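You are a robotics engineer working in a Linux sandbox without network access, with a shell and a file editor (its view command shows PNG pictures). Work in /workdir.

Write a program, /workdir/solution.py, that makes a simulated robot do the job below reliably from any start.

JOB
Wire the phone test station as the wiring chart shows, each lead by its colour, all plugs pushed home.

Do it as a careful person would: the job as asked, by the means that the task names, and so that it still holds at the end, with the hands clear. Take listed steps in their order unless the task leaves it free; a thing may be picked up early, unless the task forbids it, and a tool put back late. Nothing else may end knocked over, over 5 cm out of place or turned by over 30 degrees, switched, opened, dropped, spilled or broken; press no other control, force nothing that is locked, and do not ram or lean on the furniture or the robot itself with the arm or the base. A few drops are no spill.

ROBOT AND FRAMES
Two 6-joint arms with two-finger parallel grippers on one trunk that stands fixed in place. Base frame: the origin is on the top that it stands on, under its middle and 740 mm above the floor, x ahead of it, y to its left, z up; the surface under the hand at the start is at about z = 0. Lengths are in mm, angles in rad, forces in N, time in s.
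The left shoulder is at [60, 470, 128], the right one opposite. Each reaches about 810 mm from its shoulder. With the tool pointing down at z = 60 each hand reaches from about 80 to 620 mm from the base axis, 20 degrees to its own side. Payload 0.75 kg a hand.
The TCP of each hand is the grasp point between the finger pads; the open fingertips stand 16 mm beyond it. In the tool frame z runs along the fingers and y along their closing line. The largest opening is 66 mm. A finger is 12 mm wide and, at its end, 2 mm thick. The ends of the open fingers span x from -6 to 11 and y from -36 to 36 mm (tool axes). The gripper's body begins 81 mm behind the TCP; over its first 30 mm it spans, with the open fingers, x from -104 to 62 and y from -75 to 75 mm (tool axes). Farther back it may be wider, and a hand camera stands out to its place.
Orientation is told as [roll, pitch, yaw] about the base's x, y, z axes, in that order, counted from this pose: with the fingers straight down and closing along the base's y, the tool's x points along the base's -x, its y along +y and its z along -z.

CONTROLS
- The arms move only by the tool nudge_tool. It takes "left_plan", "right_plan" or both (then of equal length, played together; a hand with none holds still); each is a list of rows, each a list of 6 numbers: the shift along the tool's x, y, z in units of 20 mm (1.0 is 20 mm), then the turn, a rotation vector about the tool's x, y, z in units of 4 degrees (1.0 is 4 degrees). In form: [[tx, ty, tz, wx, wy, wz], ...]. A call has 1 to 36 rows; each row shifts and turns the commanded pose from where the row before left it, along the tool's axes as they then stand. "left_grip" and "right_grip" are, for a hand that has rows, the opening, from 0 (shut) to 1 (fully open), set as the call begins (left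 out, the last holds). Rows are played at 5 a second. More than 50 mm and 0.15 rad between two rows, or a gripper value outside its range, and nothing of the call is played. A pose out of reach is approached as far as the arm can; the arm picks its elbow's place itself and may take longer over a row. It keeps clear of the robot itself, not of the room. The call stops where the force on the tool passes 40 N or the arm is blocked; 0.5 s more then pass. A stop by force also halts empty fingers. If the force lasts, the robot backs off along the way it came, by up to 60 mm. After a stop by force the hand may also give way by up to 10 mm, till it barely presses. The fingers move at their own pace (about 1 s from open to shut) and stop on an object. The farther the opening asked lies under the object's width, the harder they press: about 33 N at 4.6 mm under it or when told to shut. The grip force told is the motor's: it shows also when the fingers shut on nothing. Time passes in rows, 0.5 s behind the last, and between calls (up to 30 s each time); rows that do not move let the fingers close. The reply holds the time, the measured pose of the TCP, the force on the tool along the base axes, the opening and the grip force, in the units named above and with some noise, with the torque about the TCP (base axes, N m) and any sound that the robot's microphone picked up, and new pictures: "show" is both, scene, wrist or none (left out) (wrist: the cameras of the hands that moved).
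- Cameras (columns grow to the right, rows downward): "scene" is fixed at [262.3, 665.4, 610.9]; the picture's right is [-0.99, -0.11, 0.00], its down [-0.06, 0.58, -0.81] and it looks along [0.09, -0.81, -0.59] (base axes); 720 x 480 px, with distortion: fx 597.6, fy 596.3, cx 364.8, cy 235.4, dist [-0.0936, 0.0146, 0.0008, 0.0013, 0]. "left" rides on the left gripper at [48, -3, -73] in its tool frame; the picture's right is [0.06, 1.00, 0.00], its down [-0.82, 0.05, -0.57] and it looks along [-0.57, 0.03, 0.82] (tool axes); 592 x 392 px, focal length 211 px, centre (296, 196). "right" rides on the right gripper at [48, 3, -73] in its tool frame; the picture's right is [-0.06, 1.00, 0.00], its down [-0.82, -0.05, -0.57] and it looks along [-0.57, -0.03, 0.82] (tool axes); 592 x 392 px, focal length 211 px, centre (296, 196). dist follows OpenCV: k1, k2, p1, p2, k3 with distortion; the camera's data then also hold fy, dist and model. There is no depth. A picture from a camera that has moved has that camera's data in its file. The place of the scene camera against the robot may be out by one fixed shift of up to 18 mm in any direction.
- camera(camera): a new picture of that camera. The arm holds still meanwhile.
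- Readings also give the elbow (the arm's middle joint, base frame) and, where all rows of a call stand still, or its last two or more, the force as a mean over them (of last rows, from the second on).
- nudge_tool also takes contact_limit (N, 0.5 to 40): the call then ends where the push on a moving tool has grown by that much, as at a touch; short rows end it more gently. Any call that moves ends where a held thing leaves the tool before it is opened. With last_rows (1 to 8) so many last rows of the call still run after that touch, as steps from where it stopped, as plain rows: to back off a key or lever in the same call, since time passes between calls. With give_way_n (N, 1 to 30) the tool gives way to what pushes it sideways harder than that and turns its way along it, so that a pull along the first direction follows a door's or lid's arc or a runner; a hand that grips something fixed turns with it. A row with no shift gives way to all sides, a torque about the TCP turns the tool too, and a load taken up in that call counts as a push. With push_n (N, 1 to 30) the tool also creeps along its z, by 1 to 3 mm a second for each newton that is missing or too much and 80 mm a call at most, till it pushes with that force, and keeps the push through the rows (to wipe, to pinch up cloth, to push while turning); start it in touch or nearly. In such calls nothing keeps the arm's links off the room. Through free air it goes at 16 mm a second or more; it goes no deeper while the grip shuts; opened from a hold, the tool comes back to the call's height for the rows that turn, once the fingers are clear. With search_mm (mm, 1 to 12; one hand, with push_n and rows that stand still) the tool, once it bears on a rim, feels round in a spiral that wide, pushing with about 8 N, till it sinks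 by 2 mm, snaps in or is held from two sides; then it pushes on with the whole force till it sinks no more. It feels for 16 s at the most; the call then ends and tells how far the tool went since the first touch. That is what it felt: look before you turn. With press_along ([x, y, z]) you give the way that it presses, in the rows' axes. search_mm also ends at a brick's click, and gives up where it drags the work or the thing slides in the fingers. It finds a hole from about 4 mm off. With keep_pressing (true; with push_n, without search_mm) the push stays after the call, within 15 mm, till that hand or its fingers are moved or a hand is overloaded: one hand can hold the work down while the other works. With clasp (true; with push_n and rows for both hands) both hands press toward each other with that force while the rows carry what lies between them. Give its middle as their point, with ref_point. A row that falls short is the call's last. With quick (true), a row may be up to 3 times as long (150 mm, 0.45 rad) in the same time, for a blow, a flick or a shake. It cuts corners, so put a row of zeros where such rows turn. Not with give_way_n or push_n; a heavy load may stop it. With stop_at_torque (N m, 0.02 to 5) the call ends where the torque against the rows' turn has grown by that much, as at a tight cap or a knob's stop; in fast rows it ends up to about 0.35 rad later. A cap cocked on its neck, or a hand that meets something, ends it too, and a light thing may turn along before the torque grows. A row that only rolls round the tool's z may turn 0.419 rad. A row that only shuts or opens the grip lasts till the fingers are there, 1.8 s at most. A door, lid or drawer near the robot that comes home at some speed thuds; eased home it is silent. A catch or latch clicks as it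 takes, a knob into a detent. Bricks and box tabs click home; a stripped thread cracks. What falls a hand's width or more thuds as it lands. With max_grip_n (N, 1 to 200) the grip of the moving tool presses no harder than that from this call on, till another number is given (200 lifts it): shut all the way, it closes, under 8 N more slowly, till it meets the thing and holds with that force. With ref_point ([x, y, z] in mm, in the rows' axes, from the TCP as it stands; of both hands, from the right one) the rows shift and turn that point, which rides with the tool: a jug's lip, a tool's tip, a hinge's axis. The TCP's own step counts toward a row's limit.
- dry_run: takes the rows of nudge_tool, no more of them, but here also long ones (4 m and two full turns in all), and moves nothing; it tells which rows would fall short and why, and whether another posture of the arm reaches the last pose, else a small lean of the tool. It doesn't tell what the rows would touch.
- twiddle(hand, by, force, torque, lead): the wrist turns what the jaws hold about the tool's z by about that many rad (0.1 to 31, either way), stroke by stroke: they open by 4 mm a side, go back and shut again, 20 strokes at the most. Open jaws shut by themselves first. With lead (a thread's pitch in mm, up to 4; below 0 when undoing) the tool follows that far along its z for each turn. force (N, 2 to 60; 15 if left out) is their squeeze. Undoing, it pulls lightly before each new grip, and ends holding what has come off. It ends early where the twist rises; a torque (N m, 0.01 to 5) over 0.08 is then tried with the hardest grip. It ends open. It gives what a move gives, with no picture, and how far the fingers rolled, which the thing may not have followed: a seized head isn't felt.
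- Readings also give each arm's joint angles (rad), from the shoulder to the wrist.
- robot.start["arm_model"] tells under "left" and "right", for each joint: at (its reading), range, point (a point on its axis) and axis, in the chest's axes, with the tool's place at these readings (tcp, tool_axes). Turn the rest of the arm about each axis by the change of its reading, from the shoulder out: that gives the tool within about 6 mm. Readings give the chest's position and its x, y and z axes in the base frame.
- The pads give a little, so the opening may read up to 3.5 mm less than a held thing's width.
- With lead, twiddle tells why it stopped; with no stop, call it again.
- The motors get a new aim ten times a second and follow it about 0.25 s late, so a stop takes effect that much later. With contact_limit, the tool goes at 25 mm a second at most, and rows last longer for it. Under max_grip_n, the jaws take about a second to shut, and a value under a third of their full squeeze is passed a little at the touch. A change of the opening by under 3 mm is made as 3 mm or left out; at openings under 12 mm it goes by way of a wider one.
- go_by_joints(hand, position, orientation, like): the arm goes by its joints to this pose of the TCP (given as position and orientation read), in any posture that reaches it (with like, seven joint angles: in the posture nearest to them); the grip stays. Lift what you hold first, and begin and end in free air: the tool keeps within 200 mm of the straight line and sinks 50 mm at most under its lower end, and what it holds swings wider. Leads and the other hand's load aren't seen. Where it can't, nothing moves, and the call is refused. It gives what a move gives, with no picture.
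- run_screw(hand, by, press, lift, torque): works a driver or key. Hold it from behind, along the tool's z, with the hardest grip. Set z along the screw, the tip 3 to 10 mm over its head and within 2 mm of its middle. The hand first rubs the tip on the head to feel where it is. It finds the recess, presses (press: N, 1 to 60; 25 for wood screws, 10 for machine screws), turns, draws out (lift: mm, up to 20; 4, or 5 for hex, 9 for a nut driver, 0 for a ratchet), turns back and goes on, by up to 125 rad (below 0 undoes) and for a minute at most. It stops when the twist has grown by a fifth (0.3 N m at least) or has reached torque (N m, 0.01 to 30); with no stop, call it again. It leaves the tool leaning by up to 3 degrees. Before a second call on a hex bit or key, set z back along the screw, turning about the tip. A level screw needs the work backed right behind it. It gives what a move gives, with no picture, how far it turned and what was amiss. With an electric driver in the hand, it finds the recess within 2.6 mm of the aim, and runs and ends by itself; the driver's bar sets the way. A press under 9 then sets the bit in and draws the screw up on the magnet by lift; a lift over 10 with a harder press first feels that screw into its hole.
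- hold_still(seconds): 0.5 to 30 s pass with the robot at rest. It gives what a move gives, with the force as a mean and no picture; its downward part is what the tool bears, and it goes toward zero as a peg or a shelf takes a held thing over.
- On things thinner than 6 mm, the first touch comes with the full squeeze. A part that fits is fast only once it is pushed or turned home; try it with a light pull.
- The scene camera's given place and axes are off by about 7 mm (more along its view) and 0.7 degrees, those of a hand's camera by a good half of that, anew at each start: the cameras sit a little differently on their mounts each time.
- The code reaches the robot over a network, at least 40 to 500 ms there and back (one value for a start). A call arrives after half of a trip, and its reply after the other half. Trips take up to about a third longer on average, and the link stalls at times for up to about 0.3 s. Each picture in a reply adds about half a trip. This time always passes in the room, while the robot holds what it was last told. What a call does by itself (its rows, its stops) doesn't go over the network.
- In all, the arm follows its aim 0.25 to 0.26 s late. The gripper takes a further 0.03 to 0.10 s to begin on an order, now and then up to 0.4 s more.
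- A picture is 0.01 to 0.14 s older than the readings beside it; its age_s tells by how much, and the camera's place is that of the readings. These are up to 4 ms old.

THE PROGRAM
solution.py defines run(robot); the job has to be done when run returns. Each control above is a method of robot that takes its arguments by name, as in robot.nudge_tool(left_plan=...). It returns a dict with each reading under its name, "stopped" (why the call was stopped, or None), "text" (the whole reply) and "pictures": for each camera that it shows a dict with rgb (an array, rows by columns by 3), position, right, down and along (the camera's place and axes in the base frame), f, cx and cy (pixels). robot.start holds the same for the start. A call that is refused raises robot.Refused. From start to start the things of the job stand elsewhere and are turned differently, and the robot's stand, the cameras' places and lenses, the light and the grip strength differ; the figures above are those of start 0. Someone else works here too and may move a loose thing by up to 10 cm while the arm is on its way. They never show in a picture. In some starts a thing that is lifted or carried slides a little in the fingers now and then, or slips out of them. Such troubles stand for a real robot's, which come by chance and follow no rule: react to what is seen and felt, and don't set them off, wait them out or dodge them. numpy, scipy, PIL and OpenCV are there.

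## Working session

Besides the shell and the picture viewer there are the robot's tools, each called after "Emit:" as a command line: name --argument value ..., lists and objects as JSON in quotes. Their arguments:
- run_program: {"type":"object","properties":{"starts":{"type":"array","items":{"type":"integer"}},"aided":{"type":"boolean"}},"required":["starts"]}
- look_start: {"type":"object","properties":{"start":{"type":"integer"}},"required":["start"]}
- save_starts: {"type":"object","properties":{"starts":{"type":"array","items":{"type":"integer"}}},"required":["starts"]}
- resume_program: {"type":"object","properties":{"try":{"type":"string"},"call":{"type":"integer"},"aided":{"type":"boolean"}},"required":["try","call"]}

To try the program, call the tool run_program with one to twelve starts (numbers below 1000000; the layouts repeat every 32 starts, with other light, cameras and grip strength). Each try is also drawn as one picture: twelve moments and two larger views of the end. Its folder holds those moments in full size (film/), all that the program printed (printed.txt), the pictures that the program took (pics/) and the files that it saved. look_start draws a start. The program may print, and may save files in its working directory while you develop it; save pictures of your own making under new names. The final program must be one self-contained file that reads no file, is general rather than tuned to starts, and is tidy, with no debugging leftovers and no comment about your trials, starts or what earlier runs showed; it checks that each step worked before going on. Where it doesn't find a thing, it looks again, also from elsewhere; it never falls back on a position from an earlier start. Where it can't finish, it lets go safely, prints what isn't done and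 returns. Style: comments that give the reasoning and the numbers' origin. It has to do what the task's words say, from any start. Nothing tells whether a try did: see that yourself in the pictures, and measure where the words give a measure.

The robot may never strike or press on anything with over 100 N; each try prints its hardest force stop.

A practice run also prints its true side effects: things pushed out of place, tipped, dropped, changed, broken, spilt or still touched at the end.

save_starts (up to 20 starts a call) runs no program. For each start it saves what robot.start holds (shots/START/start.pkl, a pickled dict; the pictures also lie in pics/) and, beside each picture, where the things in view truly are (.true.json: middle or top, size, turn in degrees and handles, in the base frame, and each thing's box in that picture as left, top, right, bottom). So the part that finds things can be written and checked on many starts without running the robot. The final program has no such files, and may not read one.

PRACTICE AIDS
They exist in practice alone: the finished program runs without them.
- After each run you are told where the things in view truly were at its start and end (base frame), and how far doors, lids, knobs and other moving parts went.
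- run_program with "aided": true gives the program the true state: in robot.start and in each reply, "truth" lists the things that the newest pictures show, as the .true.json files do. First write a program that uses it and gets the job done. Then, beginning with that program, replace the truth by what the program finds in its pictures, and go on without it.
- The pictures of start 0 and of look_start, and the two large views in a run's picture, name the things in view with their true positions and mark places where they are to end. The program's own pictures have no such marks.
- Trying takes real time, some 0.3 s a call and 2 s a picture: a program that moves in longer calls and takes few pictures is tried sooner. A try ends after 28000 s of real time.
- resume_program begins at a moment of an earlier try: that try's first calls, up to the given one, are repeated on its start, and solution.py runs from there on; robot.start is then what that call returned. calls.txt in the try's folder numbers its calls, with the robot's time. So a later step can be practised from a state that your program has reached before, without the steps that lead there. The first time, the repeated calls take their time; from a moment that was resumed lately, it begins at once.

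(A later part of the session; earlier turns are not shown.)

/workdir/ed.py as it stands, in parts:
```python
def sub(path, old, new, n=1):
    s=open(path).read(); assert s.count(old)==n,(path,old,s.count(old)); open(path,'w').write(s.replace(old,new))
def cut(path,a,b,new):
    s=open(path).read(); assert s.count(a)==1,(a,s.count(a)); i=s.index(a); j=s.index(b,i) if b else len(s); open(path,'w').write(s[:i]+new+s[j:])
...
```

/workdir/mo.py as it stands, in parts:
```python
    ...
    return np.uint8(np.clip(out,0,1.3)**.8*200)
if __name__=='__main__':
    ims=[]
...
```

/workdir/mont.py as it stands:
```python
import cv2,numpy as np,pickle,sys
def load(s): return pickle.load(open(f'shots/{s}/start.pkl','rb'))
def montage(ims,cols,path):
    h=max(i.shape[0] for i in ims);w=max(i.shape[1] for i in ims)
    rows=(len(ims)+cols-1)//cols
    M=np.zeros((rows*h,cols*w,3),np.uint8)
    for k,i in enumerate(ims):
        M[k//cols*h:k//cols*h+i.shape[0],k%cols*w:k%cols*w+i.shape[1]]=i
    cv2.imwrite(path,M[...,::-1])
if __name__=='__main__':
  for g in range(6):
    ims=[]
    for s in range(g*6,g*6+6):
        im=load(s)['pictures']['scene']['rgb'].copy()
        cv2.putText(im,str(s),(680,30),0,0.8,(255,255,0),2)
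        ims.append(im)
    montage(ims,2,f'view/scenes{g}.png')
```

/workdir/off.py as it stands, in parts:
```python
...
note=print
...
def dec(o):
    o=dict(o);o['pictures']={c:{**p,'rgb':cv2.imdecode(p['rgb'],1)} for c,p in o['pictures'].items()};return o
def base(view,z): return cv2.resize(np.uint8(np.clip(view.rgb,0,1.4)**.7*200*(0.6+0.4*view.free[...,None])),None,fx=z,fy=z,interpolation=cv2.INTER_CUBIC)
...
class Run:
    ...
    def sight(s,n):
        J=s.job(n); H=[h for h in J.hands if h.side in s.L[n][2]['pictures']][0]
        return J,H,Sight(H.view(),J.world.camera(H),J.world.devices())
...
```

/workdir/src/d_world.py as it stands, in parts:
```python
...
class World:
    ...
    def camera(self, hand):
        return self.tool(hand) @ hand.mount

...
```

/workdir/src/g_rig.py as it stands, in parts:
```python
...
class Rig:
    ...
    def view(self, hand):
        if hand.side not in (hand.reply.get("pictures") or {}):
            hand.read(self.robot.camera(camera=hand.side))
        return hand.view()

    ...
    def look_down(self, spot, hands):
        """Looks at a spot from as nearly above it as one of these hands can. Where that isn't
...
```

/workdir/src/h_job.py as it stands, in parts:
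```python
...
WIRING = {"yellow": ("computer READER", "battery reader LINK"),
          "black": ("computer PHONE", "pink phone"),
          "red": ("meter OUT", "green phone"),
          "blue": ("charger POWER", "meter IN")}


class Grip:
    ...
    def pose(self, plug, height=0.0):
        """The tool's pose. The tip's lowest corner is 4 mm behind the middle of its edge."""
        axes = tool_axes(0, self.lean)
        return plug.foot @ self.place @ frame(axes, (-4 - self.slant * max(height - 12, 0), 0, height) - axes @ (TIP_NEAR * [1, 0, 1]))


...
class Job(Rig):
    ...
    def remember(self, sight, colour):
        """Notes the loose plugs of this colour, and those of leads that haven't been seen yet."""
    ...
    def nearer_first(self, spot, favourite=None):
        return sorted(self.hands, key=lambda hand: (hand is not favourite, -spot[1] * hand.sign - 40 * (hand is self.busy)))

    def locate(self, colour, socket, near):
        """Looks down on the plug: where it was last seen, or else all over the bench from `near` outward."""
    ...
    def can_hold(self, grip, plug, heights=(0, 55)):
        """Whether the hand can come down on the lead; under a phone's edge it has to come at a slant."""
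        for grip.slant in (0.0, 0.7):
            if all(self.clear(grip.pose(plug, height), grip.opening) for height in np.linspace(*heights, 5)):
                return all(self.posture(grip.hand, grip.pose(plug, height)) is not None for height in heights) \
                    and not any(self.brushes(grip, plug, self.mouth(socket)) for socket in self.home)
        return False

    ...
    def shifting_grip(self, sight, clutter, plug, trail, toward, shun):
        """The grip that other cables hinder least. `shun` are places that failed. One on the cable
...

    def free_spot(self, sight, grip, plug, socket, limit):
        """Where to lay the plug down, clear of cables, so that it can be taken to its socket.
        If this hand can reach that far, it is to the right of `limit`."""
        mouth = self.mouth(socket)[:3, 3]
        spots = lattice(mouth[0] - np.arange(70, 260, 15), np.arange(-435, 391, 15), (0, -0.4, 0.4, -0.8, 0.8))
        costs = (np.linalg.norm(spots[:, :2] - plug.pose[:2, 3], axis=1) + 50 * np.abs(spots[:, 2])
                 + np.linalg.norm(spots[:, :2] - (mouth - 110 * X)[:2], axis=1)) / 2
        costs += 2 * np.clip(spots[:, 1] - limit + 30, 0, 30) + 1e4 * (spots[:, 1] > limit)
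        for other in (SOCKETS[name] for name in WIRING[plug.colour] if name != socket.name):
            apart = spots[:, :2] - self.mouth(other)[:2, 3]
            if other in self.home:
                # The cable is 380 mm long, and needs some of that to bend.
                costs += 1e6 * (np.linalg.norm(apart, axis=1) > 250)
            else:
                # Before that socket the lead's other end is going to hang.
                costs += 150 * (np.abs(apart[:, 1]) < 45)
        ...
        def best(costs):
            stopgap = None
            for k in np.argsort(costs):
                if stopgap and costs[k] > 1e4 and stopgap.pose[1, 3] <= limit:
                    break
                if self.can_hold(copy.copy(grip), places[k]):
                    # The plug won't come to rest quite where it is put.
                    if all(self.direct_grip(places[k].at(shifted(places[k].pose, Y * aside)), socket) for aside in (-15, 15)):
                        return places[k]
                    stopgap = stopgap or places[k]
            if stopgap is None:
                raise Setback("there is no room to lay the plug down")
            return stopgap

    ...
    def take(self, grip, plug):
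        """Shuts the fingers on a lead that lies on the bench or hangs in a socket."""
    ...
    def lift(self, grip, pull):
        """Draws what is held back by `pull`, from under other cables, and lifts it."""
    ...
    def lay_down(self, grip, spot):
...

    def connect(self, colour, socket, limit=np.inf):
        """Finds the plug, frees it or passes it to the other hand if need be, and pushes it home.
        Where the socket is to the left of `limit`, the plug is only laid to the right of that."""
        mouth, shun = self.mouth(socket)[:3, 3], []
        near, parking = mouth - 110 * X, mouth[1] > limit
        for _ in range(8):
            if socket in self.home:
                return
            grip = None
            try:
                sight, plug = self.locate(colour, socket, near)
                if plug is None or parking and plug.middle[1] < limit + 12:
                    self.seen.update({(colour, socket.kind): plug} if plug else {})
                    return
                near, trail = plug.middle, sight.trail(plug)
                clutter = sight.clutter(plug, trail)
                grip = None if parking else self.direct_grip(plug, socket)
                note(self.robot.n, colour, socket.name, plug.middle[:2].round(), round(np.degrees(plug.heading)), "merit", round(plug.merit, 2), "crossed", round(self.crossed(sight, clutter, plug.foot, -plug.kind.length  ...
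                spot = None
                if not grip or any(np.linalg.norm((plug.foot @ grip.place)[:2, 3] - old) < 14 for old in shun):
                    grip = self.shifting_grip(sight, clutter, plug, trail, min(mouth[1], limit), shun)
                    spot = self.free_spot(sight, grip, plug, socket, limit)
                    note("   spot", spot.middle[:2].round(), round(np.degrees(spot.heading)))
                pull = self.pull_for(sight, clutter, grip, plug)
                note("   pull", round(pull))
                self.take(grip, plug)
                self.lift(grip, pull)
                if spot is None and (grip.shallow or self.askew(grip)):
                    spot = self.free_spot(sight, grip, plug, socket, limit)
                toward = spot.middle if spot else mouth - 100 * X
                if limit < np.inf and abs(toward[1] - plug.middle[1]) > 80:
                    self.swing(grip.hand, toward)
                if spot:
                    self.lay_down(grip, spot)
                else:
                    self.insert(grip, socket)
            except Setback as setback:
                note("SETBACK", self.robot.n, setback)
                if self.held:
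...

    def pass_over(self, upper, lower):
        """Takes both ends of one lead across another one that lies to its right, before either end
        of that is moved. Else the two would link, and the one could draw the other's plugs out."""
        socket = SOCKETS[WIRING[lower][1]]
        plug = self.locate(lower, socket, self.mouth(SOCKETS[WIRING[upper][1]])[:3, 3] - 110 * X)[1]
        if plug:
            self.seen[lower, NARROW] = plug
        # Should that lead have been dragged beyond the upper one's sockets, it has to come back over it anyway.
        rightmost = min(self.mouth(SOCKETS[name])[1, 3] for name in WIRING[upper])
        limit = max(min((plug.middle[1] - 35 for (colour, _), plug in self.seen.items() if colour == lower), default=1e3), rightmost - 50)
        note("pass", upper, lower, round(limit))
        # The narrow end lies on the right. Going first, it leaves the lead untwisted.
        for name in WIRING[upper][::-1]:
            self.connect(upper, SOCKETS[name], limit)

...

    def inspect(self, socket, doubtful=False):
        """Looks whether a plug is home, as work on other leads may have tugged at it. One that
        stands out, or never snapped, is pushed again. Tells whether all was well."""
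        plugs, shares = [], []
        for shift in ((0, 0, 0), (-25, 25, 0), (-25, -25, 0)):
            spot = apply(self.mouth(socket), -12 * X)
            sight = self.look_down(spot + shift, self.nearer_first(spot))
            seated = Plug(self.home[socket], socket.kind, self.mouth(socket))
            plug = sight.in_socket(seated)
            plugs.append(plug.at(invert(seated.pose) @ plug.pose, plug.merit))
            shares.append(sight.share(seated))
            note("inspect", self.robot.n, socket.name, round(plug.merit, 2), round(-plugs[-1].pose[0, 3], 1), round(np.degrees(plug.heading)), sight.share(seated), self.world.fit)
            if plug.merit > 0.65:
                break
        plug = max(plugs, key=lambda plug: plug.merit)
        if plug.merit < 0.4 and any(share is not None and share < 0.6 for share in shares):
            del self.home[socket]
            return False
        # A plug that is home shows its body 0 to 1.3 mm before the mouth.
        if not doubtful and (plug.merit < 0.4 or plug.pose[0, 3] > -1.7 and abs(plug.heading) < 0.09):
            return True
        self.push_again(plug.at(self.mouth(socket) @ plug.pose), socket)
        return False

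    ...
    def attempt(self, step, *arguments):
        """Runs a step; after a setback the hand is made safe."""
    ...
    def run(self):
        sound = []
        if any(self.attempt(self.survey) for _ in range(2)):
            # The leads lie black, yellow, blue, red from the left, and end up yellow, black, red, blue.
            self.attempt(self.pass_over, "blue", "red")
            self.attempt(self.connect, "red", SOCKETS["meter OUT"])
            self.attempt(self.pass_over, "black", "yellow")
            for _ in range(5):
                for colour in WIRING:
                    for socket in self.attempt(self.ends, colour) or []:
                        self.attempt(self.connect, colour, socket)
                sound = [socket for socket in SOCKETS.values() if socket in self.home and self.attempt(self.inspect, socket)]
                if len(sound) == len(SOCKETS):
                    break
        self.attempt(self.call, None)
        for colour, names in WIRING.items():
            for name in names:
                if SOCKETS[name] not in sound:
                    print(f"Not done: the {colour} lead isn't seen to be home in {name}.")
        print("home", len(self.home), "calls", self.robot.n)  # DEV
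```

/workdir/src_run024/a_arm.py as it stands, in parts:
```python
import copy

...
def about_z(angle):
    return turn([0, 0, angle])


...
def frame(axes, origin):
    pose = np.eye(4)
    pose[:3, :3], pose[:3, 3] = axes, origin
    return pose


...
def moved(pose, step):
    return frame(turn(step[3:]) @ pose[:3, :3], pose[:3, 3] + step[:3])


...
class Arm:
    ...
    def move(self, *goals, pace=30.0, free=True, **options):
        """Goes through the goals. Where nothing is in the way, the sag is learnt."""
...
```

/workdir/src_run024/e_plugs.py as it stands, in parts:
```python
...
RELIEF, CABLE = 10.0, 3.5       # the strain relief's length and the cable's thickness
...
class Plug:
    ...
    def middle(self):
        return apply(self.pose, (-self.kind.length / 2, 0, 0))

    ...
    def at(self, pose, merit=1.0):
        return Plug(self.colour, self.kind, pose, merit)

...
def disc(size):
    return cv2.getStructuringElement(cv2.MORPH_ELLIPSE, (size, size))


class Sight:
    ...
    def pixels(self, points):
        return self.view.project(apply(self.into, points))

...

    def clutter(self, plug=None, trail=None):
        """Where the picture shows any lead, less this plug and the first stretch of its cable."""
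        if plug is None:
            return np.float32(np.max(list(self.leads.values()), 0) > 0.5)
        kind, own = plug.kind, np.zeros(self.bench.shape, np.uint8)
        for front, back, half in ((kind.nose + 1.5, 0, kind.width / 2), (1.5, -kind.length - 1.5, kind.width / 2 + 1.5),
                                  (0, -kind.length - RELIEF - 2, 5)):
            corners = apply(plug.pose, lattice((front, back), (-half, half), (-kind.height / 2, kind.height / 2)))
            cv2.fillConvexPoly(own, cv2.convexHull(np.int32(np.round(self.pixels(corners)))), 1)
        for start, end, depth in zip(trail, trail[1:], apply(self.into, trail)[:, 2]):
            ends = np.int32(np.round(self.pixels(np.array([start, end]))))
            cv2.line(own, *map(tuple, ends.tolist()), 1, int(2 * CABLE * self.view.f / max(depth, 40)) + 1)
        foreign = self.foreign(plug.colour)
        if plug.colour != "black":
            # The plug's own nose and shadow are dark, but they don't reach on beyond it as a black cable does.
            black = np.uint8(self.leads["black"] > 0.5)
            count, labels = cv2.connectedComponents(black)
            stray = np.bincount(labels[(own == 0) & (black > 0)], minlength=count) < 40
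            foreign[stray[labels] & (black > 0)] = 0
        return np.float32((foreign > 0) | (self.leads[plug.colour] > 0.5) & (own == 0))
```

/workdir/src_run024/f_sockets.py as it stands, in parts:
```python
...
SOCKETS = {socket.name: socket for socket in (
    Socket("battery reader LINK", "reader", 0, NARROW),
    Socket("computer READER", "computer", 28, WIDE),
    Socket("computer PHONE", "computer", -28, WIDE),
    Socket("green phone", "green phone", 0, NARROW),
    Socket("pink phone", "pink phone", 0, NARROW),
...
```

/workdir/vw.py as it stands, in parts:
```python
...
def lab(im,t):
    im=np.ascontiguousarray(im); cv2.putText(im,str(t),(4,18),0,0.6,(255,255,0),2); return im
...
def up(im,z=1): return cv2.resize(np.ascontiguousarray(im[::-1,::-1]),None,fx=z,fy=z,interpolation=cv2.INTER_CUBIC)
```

View /workdir/view/a.png

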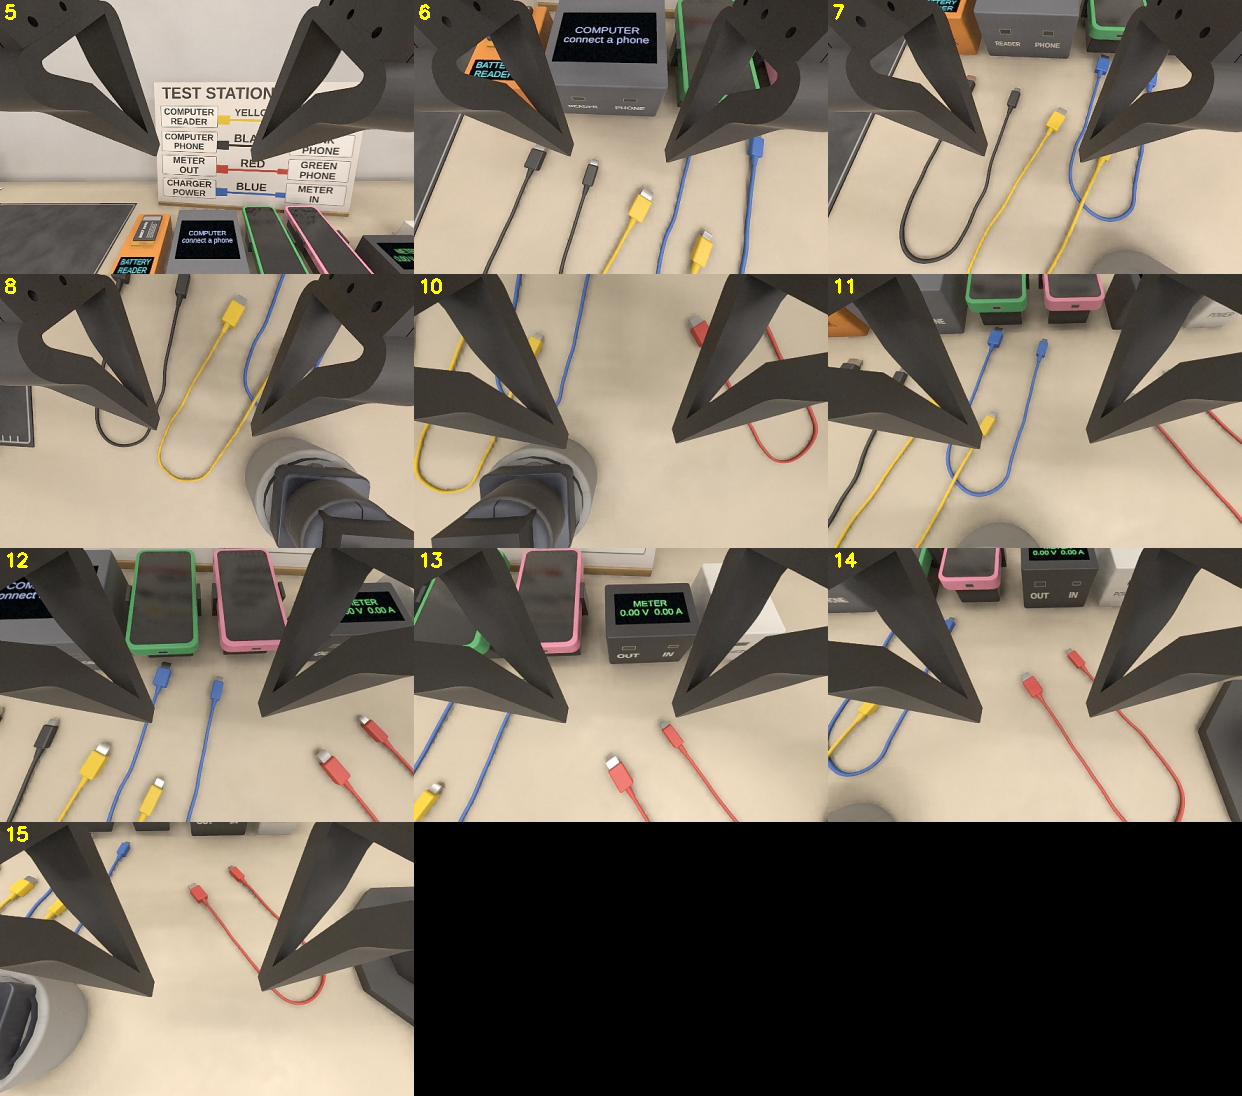

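```bash
cd /workdir && cat > cx.py <<'EOF'
import sys
from off import *
def crossings(self, upper, lower):
    """The spots where one lead lies on another: there it cuts the other's streak in two."""
    top, below = (np.uint8((self.slim[one] > 0.5) & (self.slim[one] > self.slim[other])) for one, other in ((upper, lower), (lower, upper)))
    count, pieces, sizes, _ = cv2.connectedComponentsWithStats(below)
    nearby = [cv2.distanceTransform(np.uint8(pieces != k), cv2.DIST_L2, 3) for k in range(1, count) if sizes[k, 4] > 25]
    spots = []
    for k, one in enumerate(nearby):
        for other in nearby[:k]:
            span = np.where(top > 0, np.maximum(one, other), 99)
            if span.min() < 8:
                spots.append((np.array(np.unravel_index(span.argmin(), span.shape)[::-1]), span.min()))
    return spots
if __name__=='__main__':
  ims=[]
  for s in map(int,sys.argv[2:]):
    R=Run(int(sys.argv[1]),s); ns=[int(l.split()[1]) for l in open(f'runs/{int(sys.argv[1]):03d}_start{s}/notes.txt') if l.startswith('sweep')]
    out=[]
    for n in ns:
        if not R.L[n][2].get('pictures'): continue
        J,H,S=R.sight(n)
        for a,b in (('black','yellow'),('yellow','blue'),('blue','red')):
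            for u,l in ((a,b),(b,a)):
                for px,span in crossings(S,u,l):
                    ray=S.camera[:3,:3]@np.r_[(px-S.view.centre)/S.view.f,1]; p=S.camera[:3,3]-ray*S.camera[2,3]/ray[2]
                    t=f"{s}:{n} {u[:3]}/{l[:3]}"; out.append(f"{n} {u[:3]}/{l[:3]} ({p[0]:.0f},{p[1]:.0f}) d{np.linalg.norm(p-S.camera[:3,3]):.0f} s{span:.1f}")
                    im=np.pad(np.uint8(np.clip(S.view.rgb,0,1.3)**.8*200),((30,30),(30,30),(0,0)))[px[1]+8:px[1]+53,px[0]+8:px[0]+53]
                    im=up(im,3); cv2.putText(im,t,(1,12),0,.45,(255,0,255),1); ims.append(im)
    print(s,*out,sep=' | ')
  montage(ims,11,'view/a.png')
EOF
python3 cx.py 26 12 13 17 22 23 31 11
```

```text
12 | 6 yel/bla (330,-46) d196 s2.3 | 6 yel/bla (353,21) d178 s2.9 | 7 bla/yel (195,90) d192 s2.3 | 7 yel/bla (272,82) d183 s4.6 | 8 bla/yel (198,93) d191 s1.9 | 8 yel/bla (277,81) d222 s3.7 | 11 bla/yel (196,99) d269 s2.3 | 11 yel/bla (276,89) d255 s5.1
13 | 10 red/blu (112,-112) d224 s3.7 | 11 blu/red (205,-128) d234 s6.0 | 13 blu/red (200,-123) d187 s6.4 | 14 blu/red (201,-122) d187 s5.5 | 14 red/blu (108,-110) d187 s4.1 | 15 blu/red (202,-123) d207 s5.5 | 15 red/blu (110,-110) d180 s3.7
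17 | 7 bla/yel (176,182) d214 s2.7 | 10 bla/yel (185,186) d287 s2.7 | 10 blu/red (178,-71) d184 s5.6 | 11 yel/bla (236,168) d275 s5.1 | 12 yel/bla (749,107) d479 s4.8 | 15 blu/red (173,-67) d211 s6.0
22 | 7 yel/blu (70,139) d194 s4.1 | 10 yel/blu (68,147) d204 s4.1 | 15 yel/bla (67,149) d283 s3.8
23 | 6 yel/bla (142,27) d203 s5.7 | 6 yel/bla (156,20) d202 s4.8 | 6 yel/bla (258,326) d297 s7.1 | 7 yel/bla (139,327) d292 s7.8 | 7 yel/blu (88,48) d188 s4.1 | 8 yel/bla (18,345) d316 s6.7 | 11 yel/blu (89,52) d200 s4.1
31 | 7 yel/bla (204,326) d287 s7.8 | 8 red/blu (126,-105) d270 s4.8 | 11 red/blu (126,-96) d207 s3.8 | 14 red/blu (128,-89) d216 s3.8
11 | 9 blu/red (56,-138) d234 s5.5 | 9 red/blu (94,-143) d233 s5.5 | 10 red/blu (94,-142) d246 s6.8 | 14 red/blu (97,-137) d191 s5.1 | 15 blu/red (62,-133) d177 s5.1 | 15 red/blu (100,-136) d181 s4.1
```

View /workdir/view/a.png

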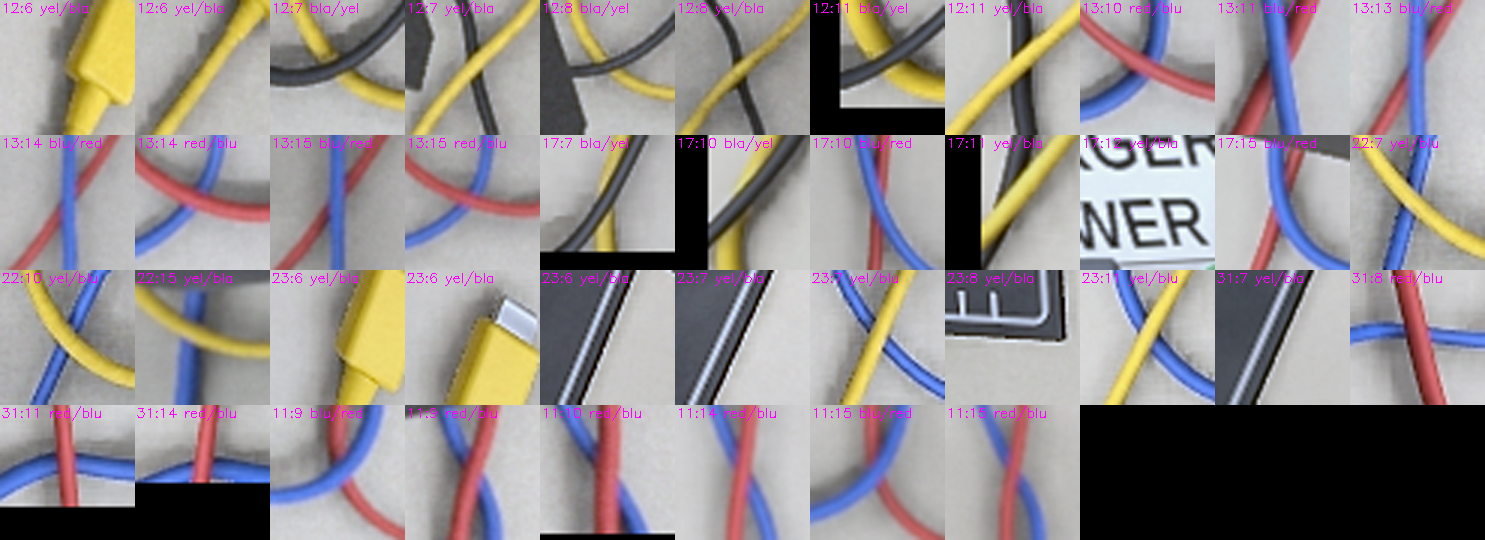

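```bash
cd /workdir && cat > al.py <<'EOF'
import json,glob,cv2,numpy as np
from vw import montage,lab
C={'black':(30,30,30),'yellow':(220,180,0),'blue':(30,80,230),'red':(220,30,30)}
ims=[]
for s in range(32):
    T={}
    for f in glob.glob(f'shots/{s}/**/*.true.json',recursive=True):
        d=json.load(open(f)); d=d if isinstance(d,list) else d.get('things',d.get('truth',[]))
        for t in d: T[t['name']]=t
    im=np.full((200,330,3),245,np.uint8); P=lambda p:(int(185-p[1]*.46),int(185-p[0]*.42))
    cv2.circle(im,P((0,0)),20,(150,150,150),-1)
    for c,col in C.items():
        try: w,n=T[f'wide {c} plug'],T[f'narrow {c} plug']
        except KeyError: continue
        a,b=np.array(w['centre'][:2]),np.array(n['centre'][:2]); h=np.radians((w['yaw']+n['yaw'])/2+90); u=np.array([np.cos(h),np.sin(h)])
        r=np.linalg.norm(a-b)/2; L=(380+45-np.pi*r)/2; m=(a+b)/2-u*L; v=(a-b)/2
        pts=[a]+[m+v*np.cos(t)-u*r*np.sin(t) for t in np.linspace(0,np.pi,12)]+[b]
        cv2.polylines(im,[np.int32([P(p) for p in pts])],False,col,1,cv2.LINE_AA)
        for p,k in((a,6),(b,4)): cv2.line(im,P(p-u*10),P(p+u*18),col,k)
    cv2.putText(im,str(s),(4,18),0,.6,(200,0,200),2); ims.append(im)
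montage(ims,5,'view/a.png')
EOF
python3 al.py
```

```text
(no output)
```

View /workdir/view/a.png

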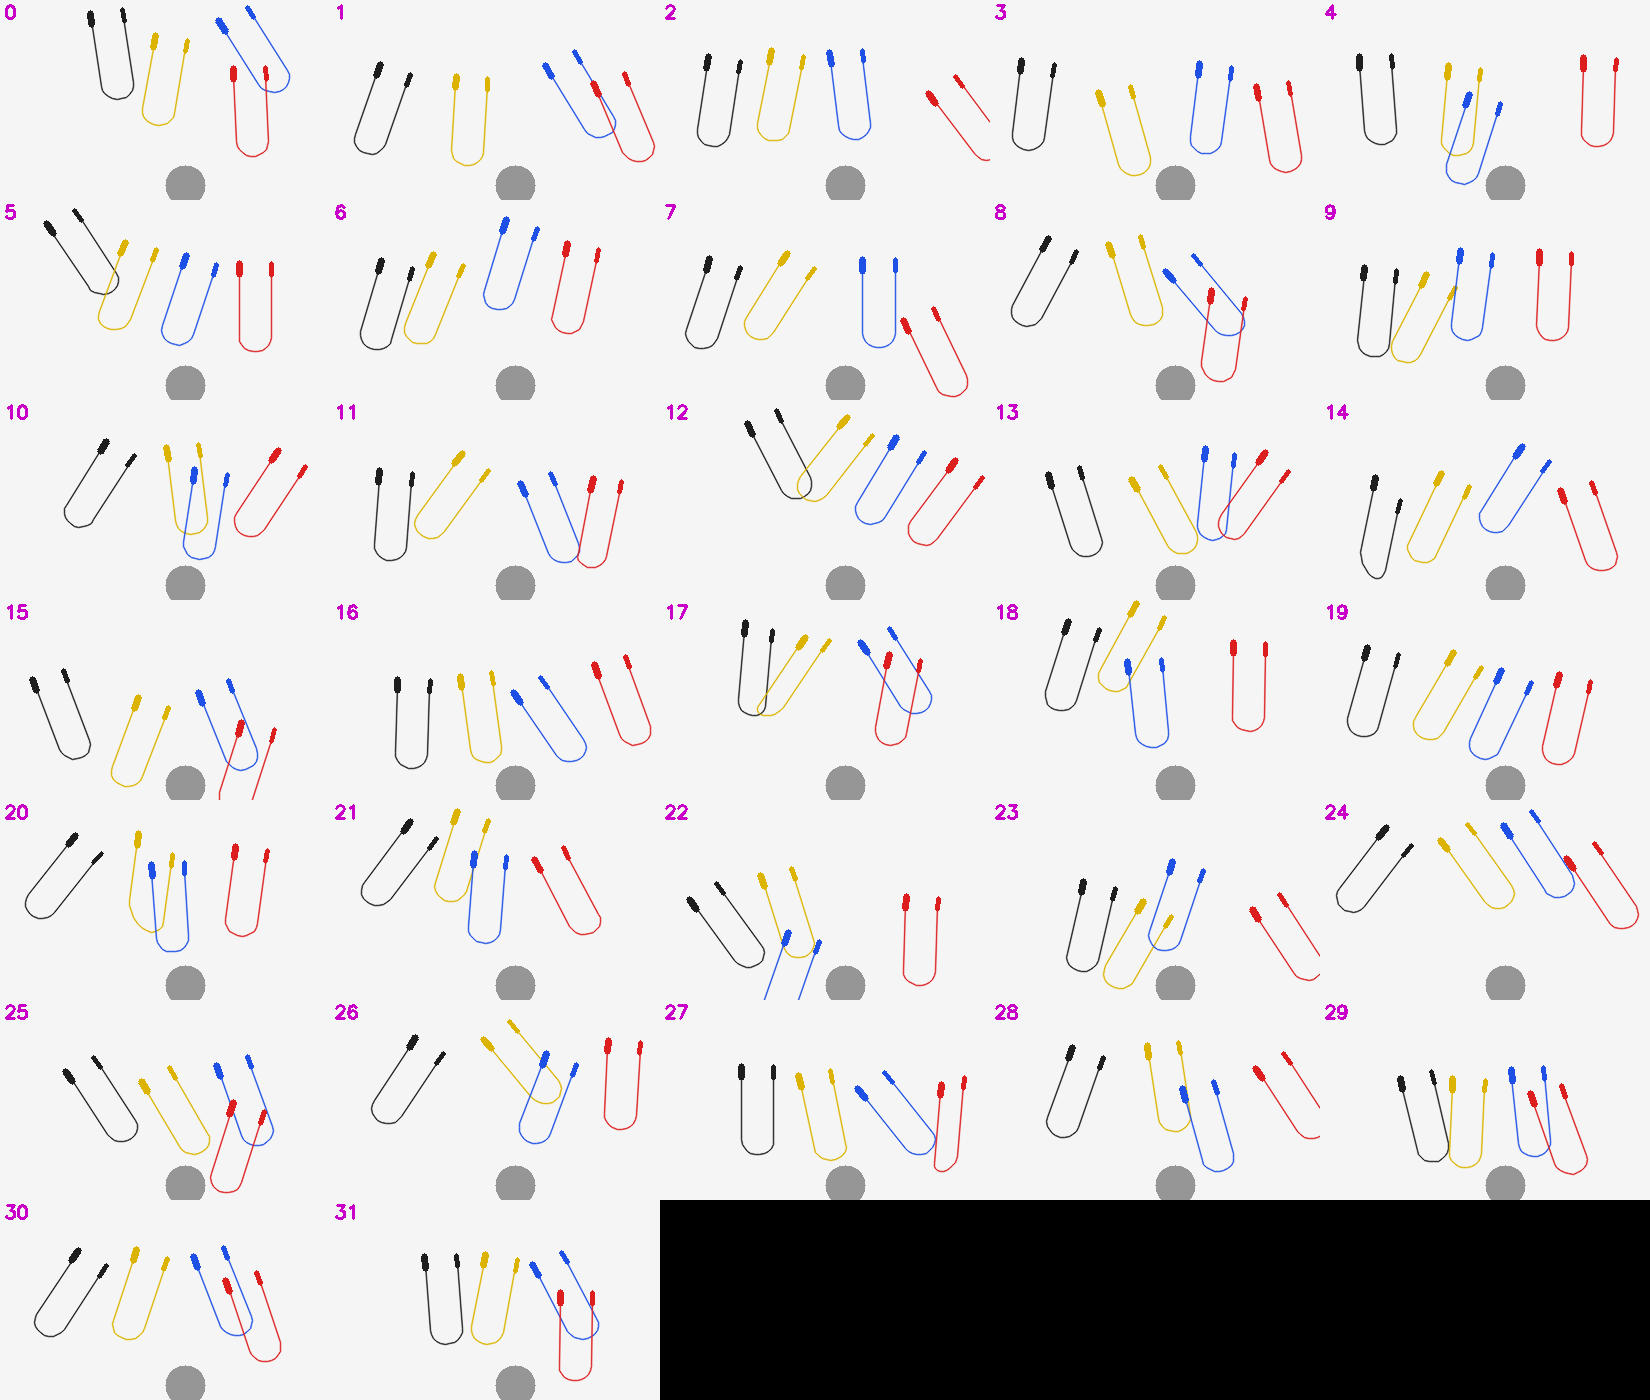

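```bash
cd /workdir && cat > t1.py <<'EOF'
from off import *
ims=[]
for s,n,box in((17,7,(190,0,400,200)),(17,14,(190,0,400,200)),(17,15,(190,50,400,250)),(31,14,(190,0,400,200)),(31,15,(190,50,400,250)),(31,13,(190,0,400,200))):
    R=Run(26,s); J,H,S=R.sight(n)
    im=np.uint8(np.clip(S.view.rgb,0,1.3)**.8*200)[box[1]:box[3],box[0]:box[2]]
    ims.append(lab(up(im,2),f'{s}:{n}'))
montage(ims,3,'view/a.png')
EOF
python3 t1.py; grep -n "def bench_colour" -A14 src/b_shapes.py; grep -n "YELLOW" src/b_shapes.py | head -3
```

```text
161:def bench_colour(rgb, free):
162-    """The commonest pale, slightly warm colour in the picture."""
163-    pixels = rgb[::3, ::3][free[::3, ::3] > 0] + 1
164-    red, blue = np.log(pixels[:, 0] / pixels[:, 1]), np.log(pixels[:, 2] / pixels[:, 1])
165-    pale = pixels[(np.abs(red - 0.13) < 0.2) & (np.abs(blue + 0.23) < 0.25) & (pixels[:, 1] > 60)]
166-    return np.median(pale if len(pale) > 100 else pixels, axis=0).astype(np.float32)
167-
168-
169-def robust(off, scale):
170-    """Weights that fade out edges far off the rest."""
171-    return 1 / (1 + (off / scale) ** 2) ** 2
172-
173-
174-def hidden(points, eye, low, high):
175-    """Whether a box stands between the eye and the points (all in the box's frame)."""
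10:BLUE, YELLOW, WHITE = (-.7, 0, .7), (.35, .35, -.7), (-1.5, 0, 1.7)
```

View /workdir/view/a.png

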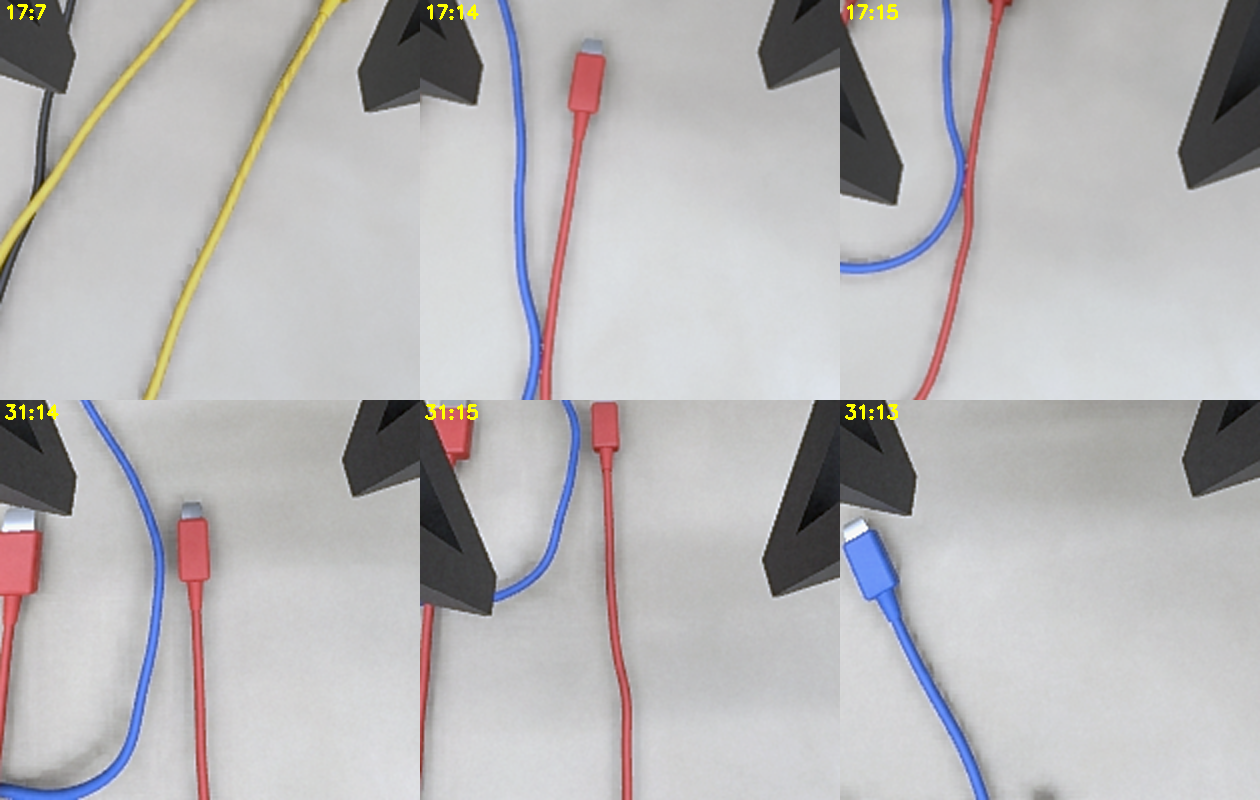

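```bash
cd /workdir && cat > p1.py <<'EOF'
from ed import *
sub(e,'''    def clutter(self, plug=None, trail=None):''','''    def crossings(self, upper, lower):
        """The spots where one lead lies on another, and so cuts the other's streak in two."""
        strongest = np.max([*self.slim.values(), 0.6 + 0 * self.bench], 0)
        _, blobs, sizes, _ = cv2.connectedComponentsWithStats(np.uint8(self.slim[upper] >= strongest))
        top = (blobs > 0) & (sizes[blobs, 4] > 60)
        count, pieces = cv2.connectedComponents(np.uint8(self.slim[lower] >= strongest))
        # A piece has to lead away from the upper lead, or it may be that one's shadow.
        away = np.bincount(pieces[cv2.dilate(np.uint8(top), disc(11)) == 0], minlength=count)
        distances = [cv2.distanceTransform(np.uint8(pieces != k), cv2.DIST_L2, 3) for k in range(1, count) if away[k] > 20]
        spots = []
        for k, one in enumerate(distances):
            for span in (np.where(top, np.maximum(one, other), np.inf) for other in distances[:k]):
                pixel = np.unravel_index(span.argmin(), span.shape)[::-1]
                ray = self.camera[:3, :3] @ np.r_[(pixel - self.view.centre) / self.view.f, 1]
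                way = ray * (CABLE - self.camera[2, 3]) / ray[2]
                if span.min() < 13 and np.linalg.norm(way) < 260:
                    spots.append(self.camera[:3, 3] + way)
        return spots

    def clutter(self, plug=None, trail=None):''')

# zones in place of a right-hand limit
sub(h,'''    def free_spot(self, sight, grip, plug, socket, limit):
        """Where to lay the plug down, clear of cables, so that it can be taken to its socket.
        If this hand can reach that far, it is to the right of `limit`."""''','''    def free_spot(self, sight, grip, plug, socket, zone):
        """Where to lay the plug down, clear of cables, so that it can be taken to its socket.
        If this hand can reach that far, its y is within `zone`."""''')
sub(h,'''np.arange(-435, 391, 15), (0, -0.4, 0.4, -0.8, 0.8))''','''self.world.state[1] + np.arange(-435, 406, 15), (0, -0.4, 0.4, -0.8, 0.8))''')
sub(h,'''        costs += 2 * np.clip(spots[:, 1] - limit + 30, 0, 30) + 1e4 * (spots[:, 1] > limit)''','''        short = np.maximum(zone[0] - spots[:, 1], spots[:, 1] - zone[1])
        costs += 2 * np.clip(short + 30, 0, 30) + 1e4 * (short > 0)''')
sub(h,'''stopgap.pose[1, 3] <= limit:''','''zone[0] <= stopgap.pose[1, 3] <= zone[1]:''')
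sub(h,'''    def connect(self, colour, socket, limit=np.inf):
        """Finds the plug, frees it or passes it to the other hand if need be, and pushes it home.
        Where the socket is to the left of `limit`, the plug is only laid to the right of that."""
        mouth, shun = self.mouth(socket)[:3, 3], []
        near, parking = mouth - 110 * X, mouth[1] > limit''','''    def connect(self, colour, socket, zone=(-np.inf, np.inf)):
        """Finds the plug, frees it or passes it to the other hand if need be, and pushes it home.
        Where the socket's y is not within `zone`, the plug is only laid down in the zone."""
        mouth, shun = self.mouth(socket)[:3, 3], []
        near, parking = mouth - 110 * X, not zone[0] < mouth[1] < zone[1]''')
sub(h,'''parking and plug.middle[1] < limit + 12:''','''parking and zone[0] - 12 < plug.middle[1] < zone[1] + 12:''')
sub(h,'''"PARK %d" % limit if parking else "")''','''"PARK %s" % np.round(zone) if parking else "")''')
sub(h,'''trail, min(mouth[1], limit), shun)
                    spot = self.free_spot(sight, grip, plug, socket, limit)''','''trail, np.clip(mouth[1], *zone), shun)
                    spot = self.free_spot(sight, grip, plug, socket, zone)''')
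sub(h,'''                    spot = self.free_spot(sight, grip, plug, socket, limit)''','''                    spot = self.free_spot(sight, grip, plug, socket, zone)''')
sub(h,'''if limit < np.inf and abs(''','''if np.isfinite(zone).any() and abs(''')
cut(h,'''    def pass_over(self, upper, lower):''','''    def inspect(self''','''    # ------------------------------------------------------------ keeping the leads apart

    def loose_ends(self, colour):
        """A lead's plugs that are found lying loose, by their sockets."""
        plugs = {}
        for socket in (SOCKETS[name] for name in WIRING[colour] if SOCKETS[name] not in self.home):
            plug = self.locate(colour, socket, self.mouth(socket)[:3, 3] - 110 * X)[1]
            if plug:
                self.seen[colour, socket.kind] = plugs[socket] = plug
        return plugs

    def ends(self, colour):
        """A lead's open sockets. Where both are, the plug that lies farther their way is first,
        so that it doesn't pass over the other and twist the lead."""
        sockets = [SOCKETS[name] for name in WIRING[colour] if SOCKETS[name] not in self.home]
        places = {socket: plug.middle[1] for socket, plug in self.loose_ends(colour).items()} if len(sockets) == 2 else {}
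        way = np.sign(sum(self.mouth(socket)[1, 3] - y for socket, y in places.items()))
        return sorted(sockets, key=lambda socket: -way * places[socket] if socket in places else np.inf)

    def sweep(self):
        """Looks over all the leads. Gives their crossings, by the upper and the lower lead."""
        crossings, rows = {}, [70, 170, 270]
        for aside in (135, 0, -135):
            for back in rows:
                spot = np.r_[self.world.state[:2] + (-back, aside), 0]
                sight = self.look_down(spot, self.nearer_first(spot))
                for pair in itertools.permutations(WIRING, 2) if sight else ():
                    for crossing in sight.crossings(*pair):
                        if crossing[0] < self.world.state[0]:
                            crossings.setdefault(pair, []).append(crossing)
                if sight:
                    self.remember(sight, None)
            rows.reverse()
        note("sweep", self.robot.n, *[f"{a}/{b} {np.round(spots)[:, :2].tolist()}" for (a, b), spots in crossings.items()])
        return {pair: np.mean(spots, axis=0) for pair, spots in crossings.items()}

    def unlink(self, upper, lower, rear):
        """Parts two loops that are linked: at the front `upper` lies on `lower`, and at `rear` under
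        it. Its plug is laid between the other's two, which takes the front crossing away."""
        others = list(self.loose_ends(lower).values())
        plugs = self.loose_ends(upper)
        if len(others) < 2 or len(plugs) < 2:
            return
        between = (others[0].middle + others[1].middle) / 2
        socket = min(plugs, key=lambda socket: abs(plugs[socket].middle[1] - between[1]))
        sight, plug = self.locate(upper, socket, plugs[socket].middle)
        if plug is None:
            return
        axes = about_z(np.angle(sum(np.exp(1j * other.heading) for other in others)))
        front = between + axes[:, 0] * ((rear - between) @ axes[:, 0] + np.linalg.norm(plug.pose[:3, 3] - rear))
        trail = sight.trail(plug)
        grip = self.shifting_grip(sight, sight.clutter(plug, trail), plug, trail, between[1], [])
        for back in range(0, 60, 10):
            spot = plug.at(frame(axes, (*(front - back * axes[:, 0])[:2], plug.kind.height / 2)))
            if spot.pose[0, 3] < self.world.state[0] - 35 and self.can_hold(copy.copy(grip), spot):
                note(self.robot.n, upper, socket.name, plug.middle[:2].round(), "UNLINK crossed 0", spot.middle[:2].round())
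                self.take(grip, plug)
                self.lift(grip, 6)
                return self.lay_down(grip, spot)

    def pass_over(self, upper, lower):
        """Takes both ends of a lead across its neighbour, to the side on which it is to end up, before either
        end of that is moved. Else the two would link, and the one could draw the other's plugs out."""
        ours, theirs = ([self.mouth(SOCKETS[name])[1, 3] for name in WIRING[colour]] for colour in (upper, lower))
        way = np.sign(sum(ours) - sum(theirs))
        limit = max((way * plug.middle[1] + 35 for plug in self.loose_ends(lower).values()), default=-1e3)
        # Should that lead have been dragged beyond the upper one's sockets, it has to come back over it anyway.
        limit = min(limit, max(way * y for y in ours) + 60)
        note("pass", upper, lower, round(way * limit))
        for socket in self.ends(upper):
            self.connect(upper, socket, sorted((way * limit, way * np.inf)))

    def sort_out(self):
        """The leads lie black, yellow, blue, red from the left, and end up yellow, black, red, blue. Two
        pairs thus change places, and a lead that lies on another has to be the one to move.
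        Gives the order in which the leads then lie free to be plugged in."""
        for last in (False, False, True):
            on = self.attempt(self.sweep) or {}
            links = [pair for pair in on if pair[::-1] in on and on[pair][0] > on[pair[::-1]][0]]
            if last or not links:
                break
            for pair in links:
                self.attempt(self.unlink, *pair, on[pair[::-1]])
        # Black or red can only go inward once the other side has made room there.
        if ("black", "yellow") in on:
            passes = [("blue", "red"), ("black", "yellow")]
        elif ("red", "blue") in on:
            passes = [("yellow", "black"), ("red", "blue")]
        elif ("yellow", "blue") in on:
            passes = [("yellow", "black"), ("blue", "red")]
        else:
            passes = [("blue", "red"), ("yellow", "black")]
        for upper, lower in passes:
            self.attempt(self.pass_over, upper, lower)
            if upper == "blue":
                # This plug lies where the black lead is going to hang.
                self.attempt(self.connect, "red", SOCKETS["meter OUT"])
        return [colour for pair in passes[::-1] for colour in pair[::-1]]

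    # ------------------------------------------------------------ checking the work

''')
cut(h,'''            # The leads lie black, yellow, blue, red from the left, and end up yellow, black, red, blue.
            self.attempt(self.pass_over, "blue", "red")''','''                    for socket in self.attempt(self.ends, colour)''','''            order = self.sort_out()
            for _ in range(5):
                for colour in order:
''')
EOF
python3 p1.py; head -20 src/a_arm.py; cat ed.py; sed -i 's/^import copy$/import copy\nimport itertools/' src/a_arm.py
cat > cx.py <<'EOF'
import sys
from off import *
ims=[]
for s in map(int,sys.argv[2:]):
    R=Run(int(sys.argv[1]),s); out=[]
    for n in range(6,17):
        if n not in R.S or not R.L[n][2].get('pictures'): continue
        J,H,S=R.sight(n); t0=time.time()
        for u,l in itertools.permutations(WIRING,2):
            for p in S.crossings(u,l):
                px=np.int32(S.pixels(p)); t=f"{s}:{n} {u[:3]}/{l[:3]}"; out.append(f"{n} {u[:3]}/{l[:3]} ({p[0]:.0f},{p[1]:.0f})")
                im=np.pad(np.uint8(np.clip(S.view.rgb,0,1.3)**.8*200),((30,30),(30,30),(0,0)))[px[1]+8:px[1]+53,px[0]+8:px[0]+53]
                im=up(im,3); cv2.putText(im,t,(1,12),0,.45,(255,0,255),1); ims.append(im)
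    print(s,*out,round(time.time()-t0,2),sep=' | ')
montage(ims,11,'view/a.png')
EOF
python3 cx.py 26 12 13 17 22 23 31 11
```

```text
import copy

import cv2
import numpy as np
from scipy.spatial.transform import Rotation

# ---------------------------------------------------------------- geometry

FINGERS_DOWN = np.diag([-1.0, 1.0, -1.0])   # the tool's axes at orientation [0, 0, 0]


def turn(vector):
    return cv2.Rodrigues(np.asarray(vector, float))[0]


def turn_vector(matrix):
    return Rotation.from_matrix(matrix).as_rotvec()


def about_z(angle):
def sub(path, old, new, n=1):
    s=open(path).read(); assert s.count(old)==n,(path,old,s.count(old)); open(path,'w').write(s.replace(old,new))
def cut(path,a,b,new):
    s=open(path).read(); assert s.count(a)==1,(a,s.count(a)); i=s.index(a); j=s.index(b,i) if b else len(s); open(path,'w').write(s[:i]+new+s[j:])
a,b,c,d,e,f,g,h=['src/'+x+'.py' for x in 'a_arm b_shapes c_hand d_world e_plugs f_sockets g_rig h_job'.split()]
12 | 7 yel/bla (271,81) | 7 bla/yel (196,89) | 8 yel/bla (273,81) | 8 bla/yel (197,91) | 11 yel/bla (275,86) | 0.08
13 | 10 red/blu (113,-110) | 11 bla/red (209,-123) | 11 blu/red (206,-126) | 13 blu/red (201,-123) | 14 red/blu (109,-109) | 14 blu/red (201,-122) | 15 red/blu (110,-110) | 15 blu/red (200,-123) | 0.12
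17 | 10 blu/red (177,-72) | 0.09
22 | 7 yel/blu (70,140) | 10 yel/blu (69,146) | 14 blu/yel (94,73) | 0.14
23 | 7 yel/blu (88,49) | 11 yel/blu (90,50) | 0.1
31 | 11 red/blu (127,-95) | 0.11
11 | 9 red/blu (94,-140) | 9 blu/red (57,-135) | 14 red/blu (99,-137) | 15 red/blu (99,-136) | 15 blu/red (62,-133) | 0.17
```

```bash
cd /workdir && cat > p1.py <<'EOF'
from ed import *
sub(e,'''        # A piece has to lead away from the upper lead, or it may be that one's shadow.
        away = np.bincount(pieces[cv2.dilate(np.uint8(top), disc(11)) == 0], minlength=count)
        distances = [cv2.distanceTransform(np.uint8(pieces != k), cv2.DIST_L2, 3) for k in range(1, count) if away[k] > 20]''','''        # A faint piece that keeps close to the upper lead may be that one's shadow.
        sure = np.bincount(pieces[(cv2.dilate(np.uint8(top), disc(11)) == 0) | (self.slim[lower] > 0.8)], minlength=count)
        distances = [cv2.distanceTransform(np.uint8(pieces != k), cv2.DIST_L2, 3) for k in range(1, count) if sure[k] > 20]''')
sub(h,'''for pair in itertools.permutations(WIRING, 2) if sight else ():''','''for pair in NEIGHBOURS + [pair[::-1] for pair in NEIGHBOURS] if sight else ():''')
sub(h,'''          "blue": ("charger POWER", "meter IN")}
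''','''          "blue": ("charger POWER", "meter IN")}
NEIGHBOURS = [("black", "yellow"), ("yellow", "blue"), ("blue", "red")]     # as the leads lie, from the left
''')
sub(a,'import itertools\n','')
EOF
python3 p1.py; sed -i 's/itertools.permutations(WIRING,2)/NEIGHBOURS+[p[::-1] for p in NEIGHBOURS]/' cx.py; python3 cx.py 26 12 13 17 22 23 31 11
```

```text
12 | 6 yel/bla (330,-44) | 6 yel/bla (373,13) | 7 bla/yel (196,89) | 7 yel/bla (271,81) | 8 bla/yel (197,91) | 8 yel/bla (273,81) | 11 yel/bla (275,86) | 0.04
13 | 10 red/blu (113,-110) | 11 blu/red (206,-126) | 13 blu/red (201,-123) | 14 blu/red (201,-122) | 14 red/blu (109,-109) | 15 blu/red (200,-123) | 15 red/blu (110,-110) | 0.06
17 | 7 bla/yel (176,182) | 7 yel/bla (228,167) | 10 blu/red (177,-72) | 15 blu/red (172,-69) | 0.05
22 | 7 yel/blu (70,140) | 7 yel/bla (79,78) | 10 yel/blu (69,146) | 14 blu/yel (94,73) | 0.09
23 | 7 yel/blu (88,49) | 11 yel/blu (90,50) | 0.06
31 | 11 red/blu (127,-95) | 14 red/blu (130,-91) | 0.04
11 | 9 blu/red (57,-135) | 9 red/blu (94,-140) | 10 red/blu (94,-139) | 14 red/blu (99,-137) | 15 blu/red (62,-133) | 15 red/blu (99,-136) | 0.06
```

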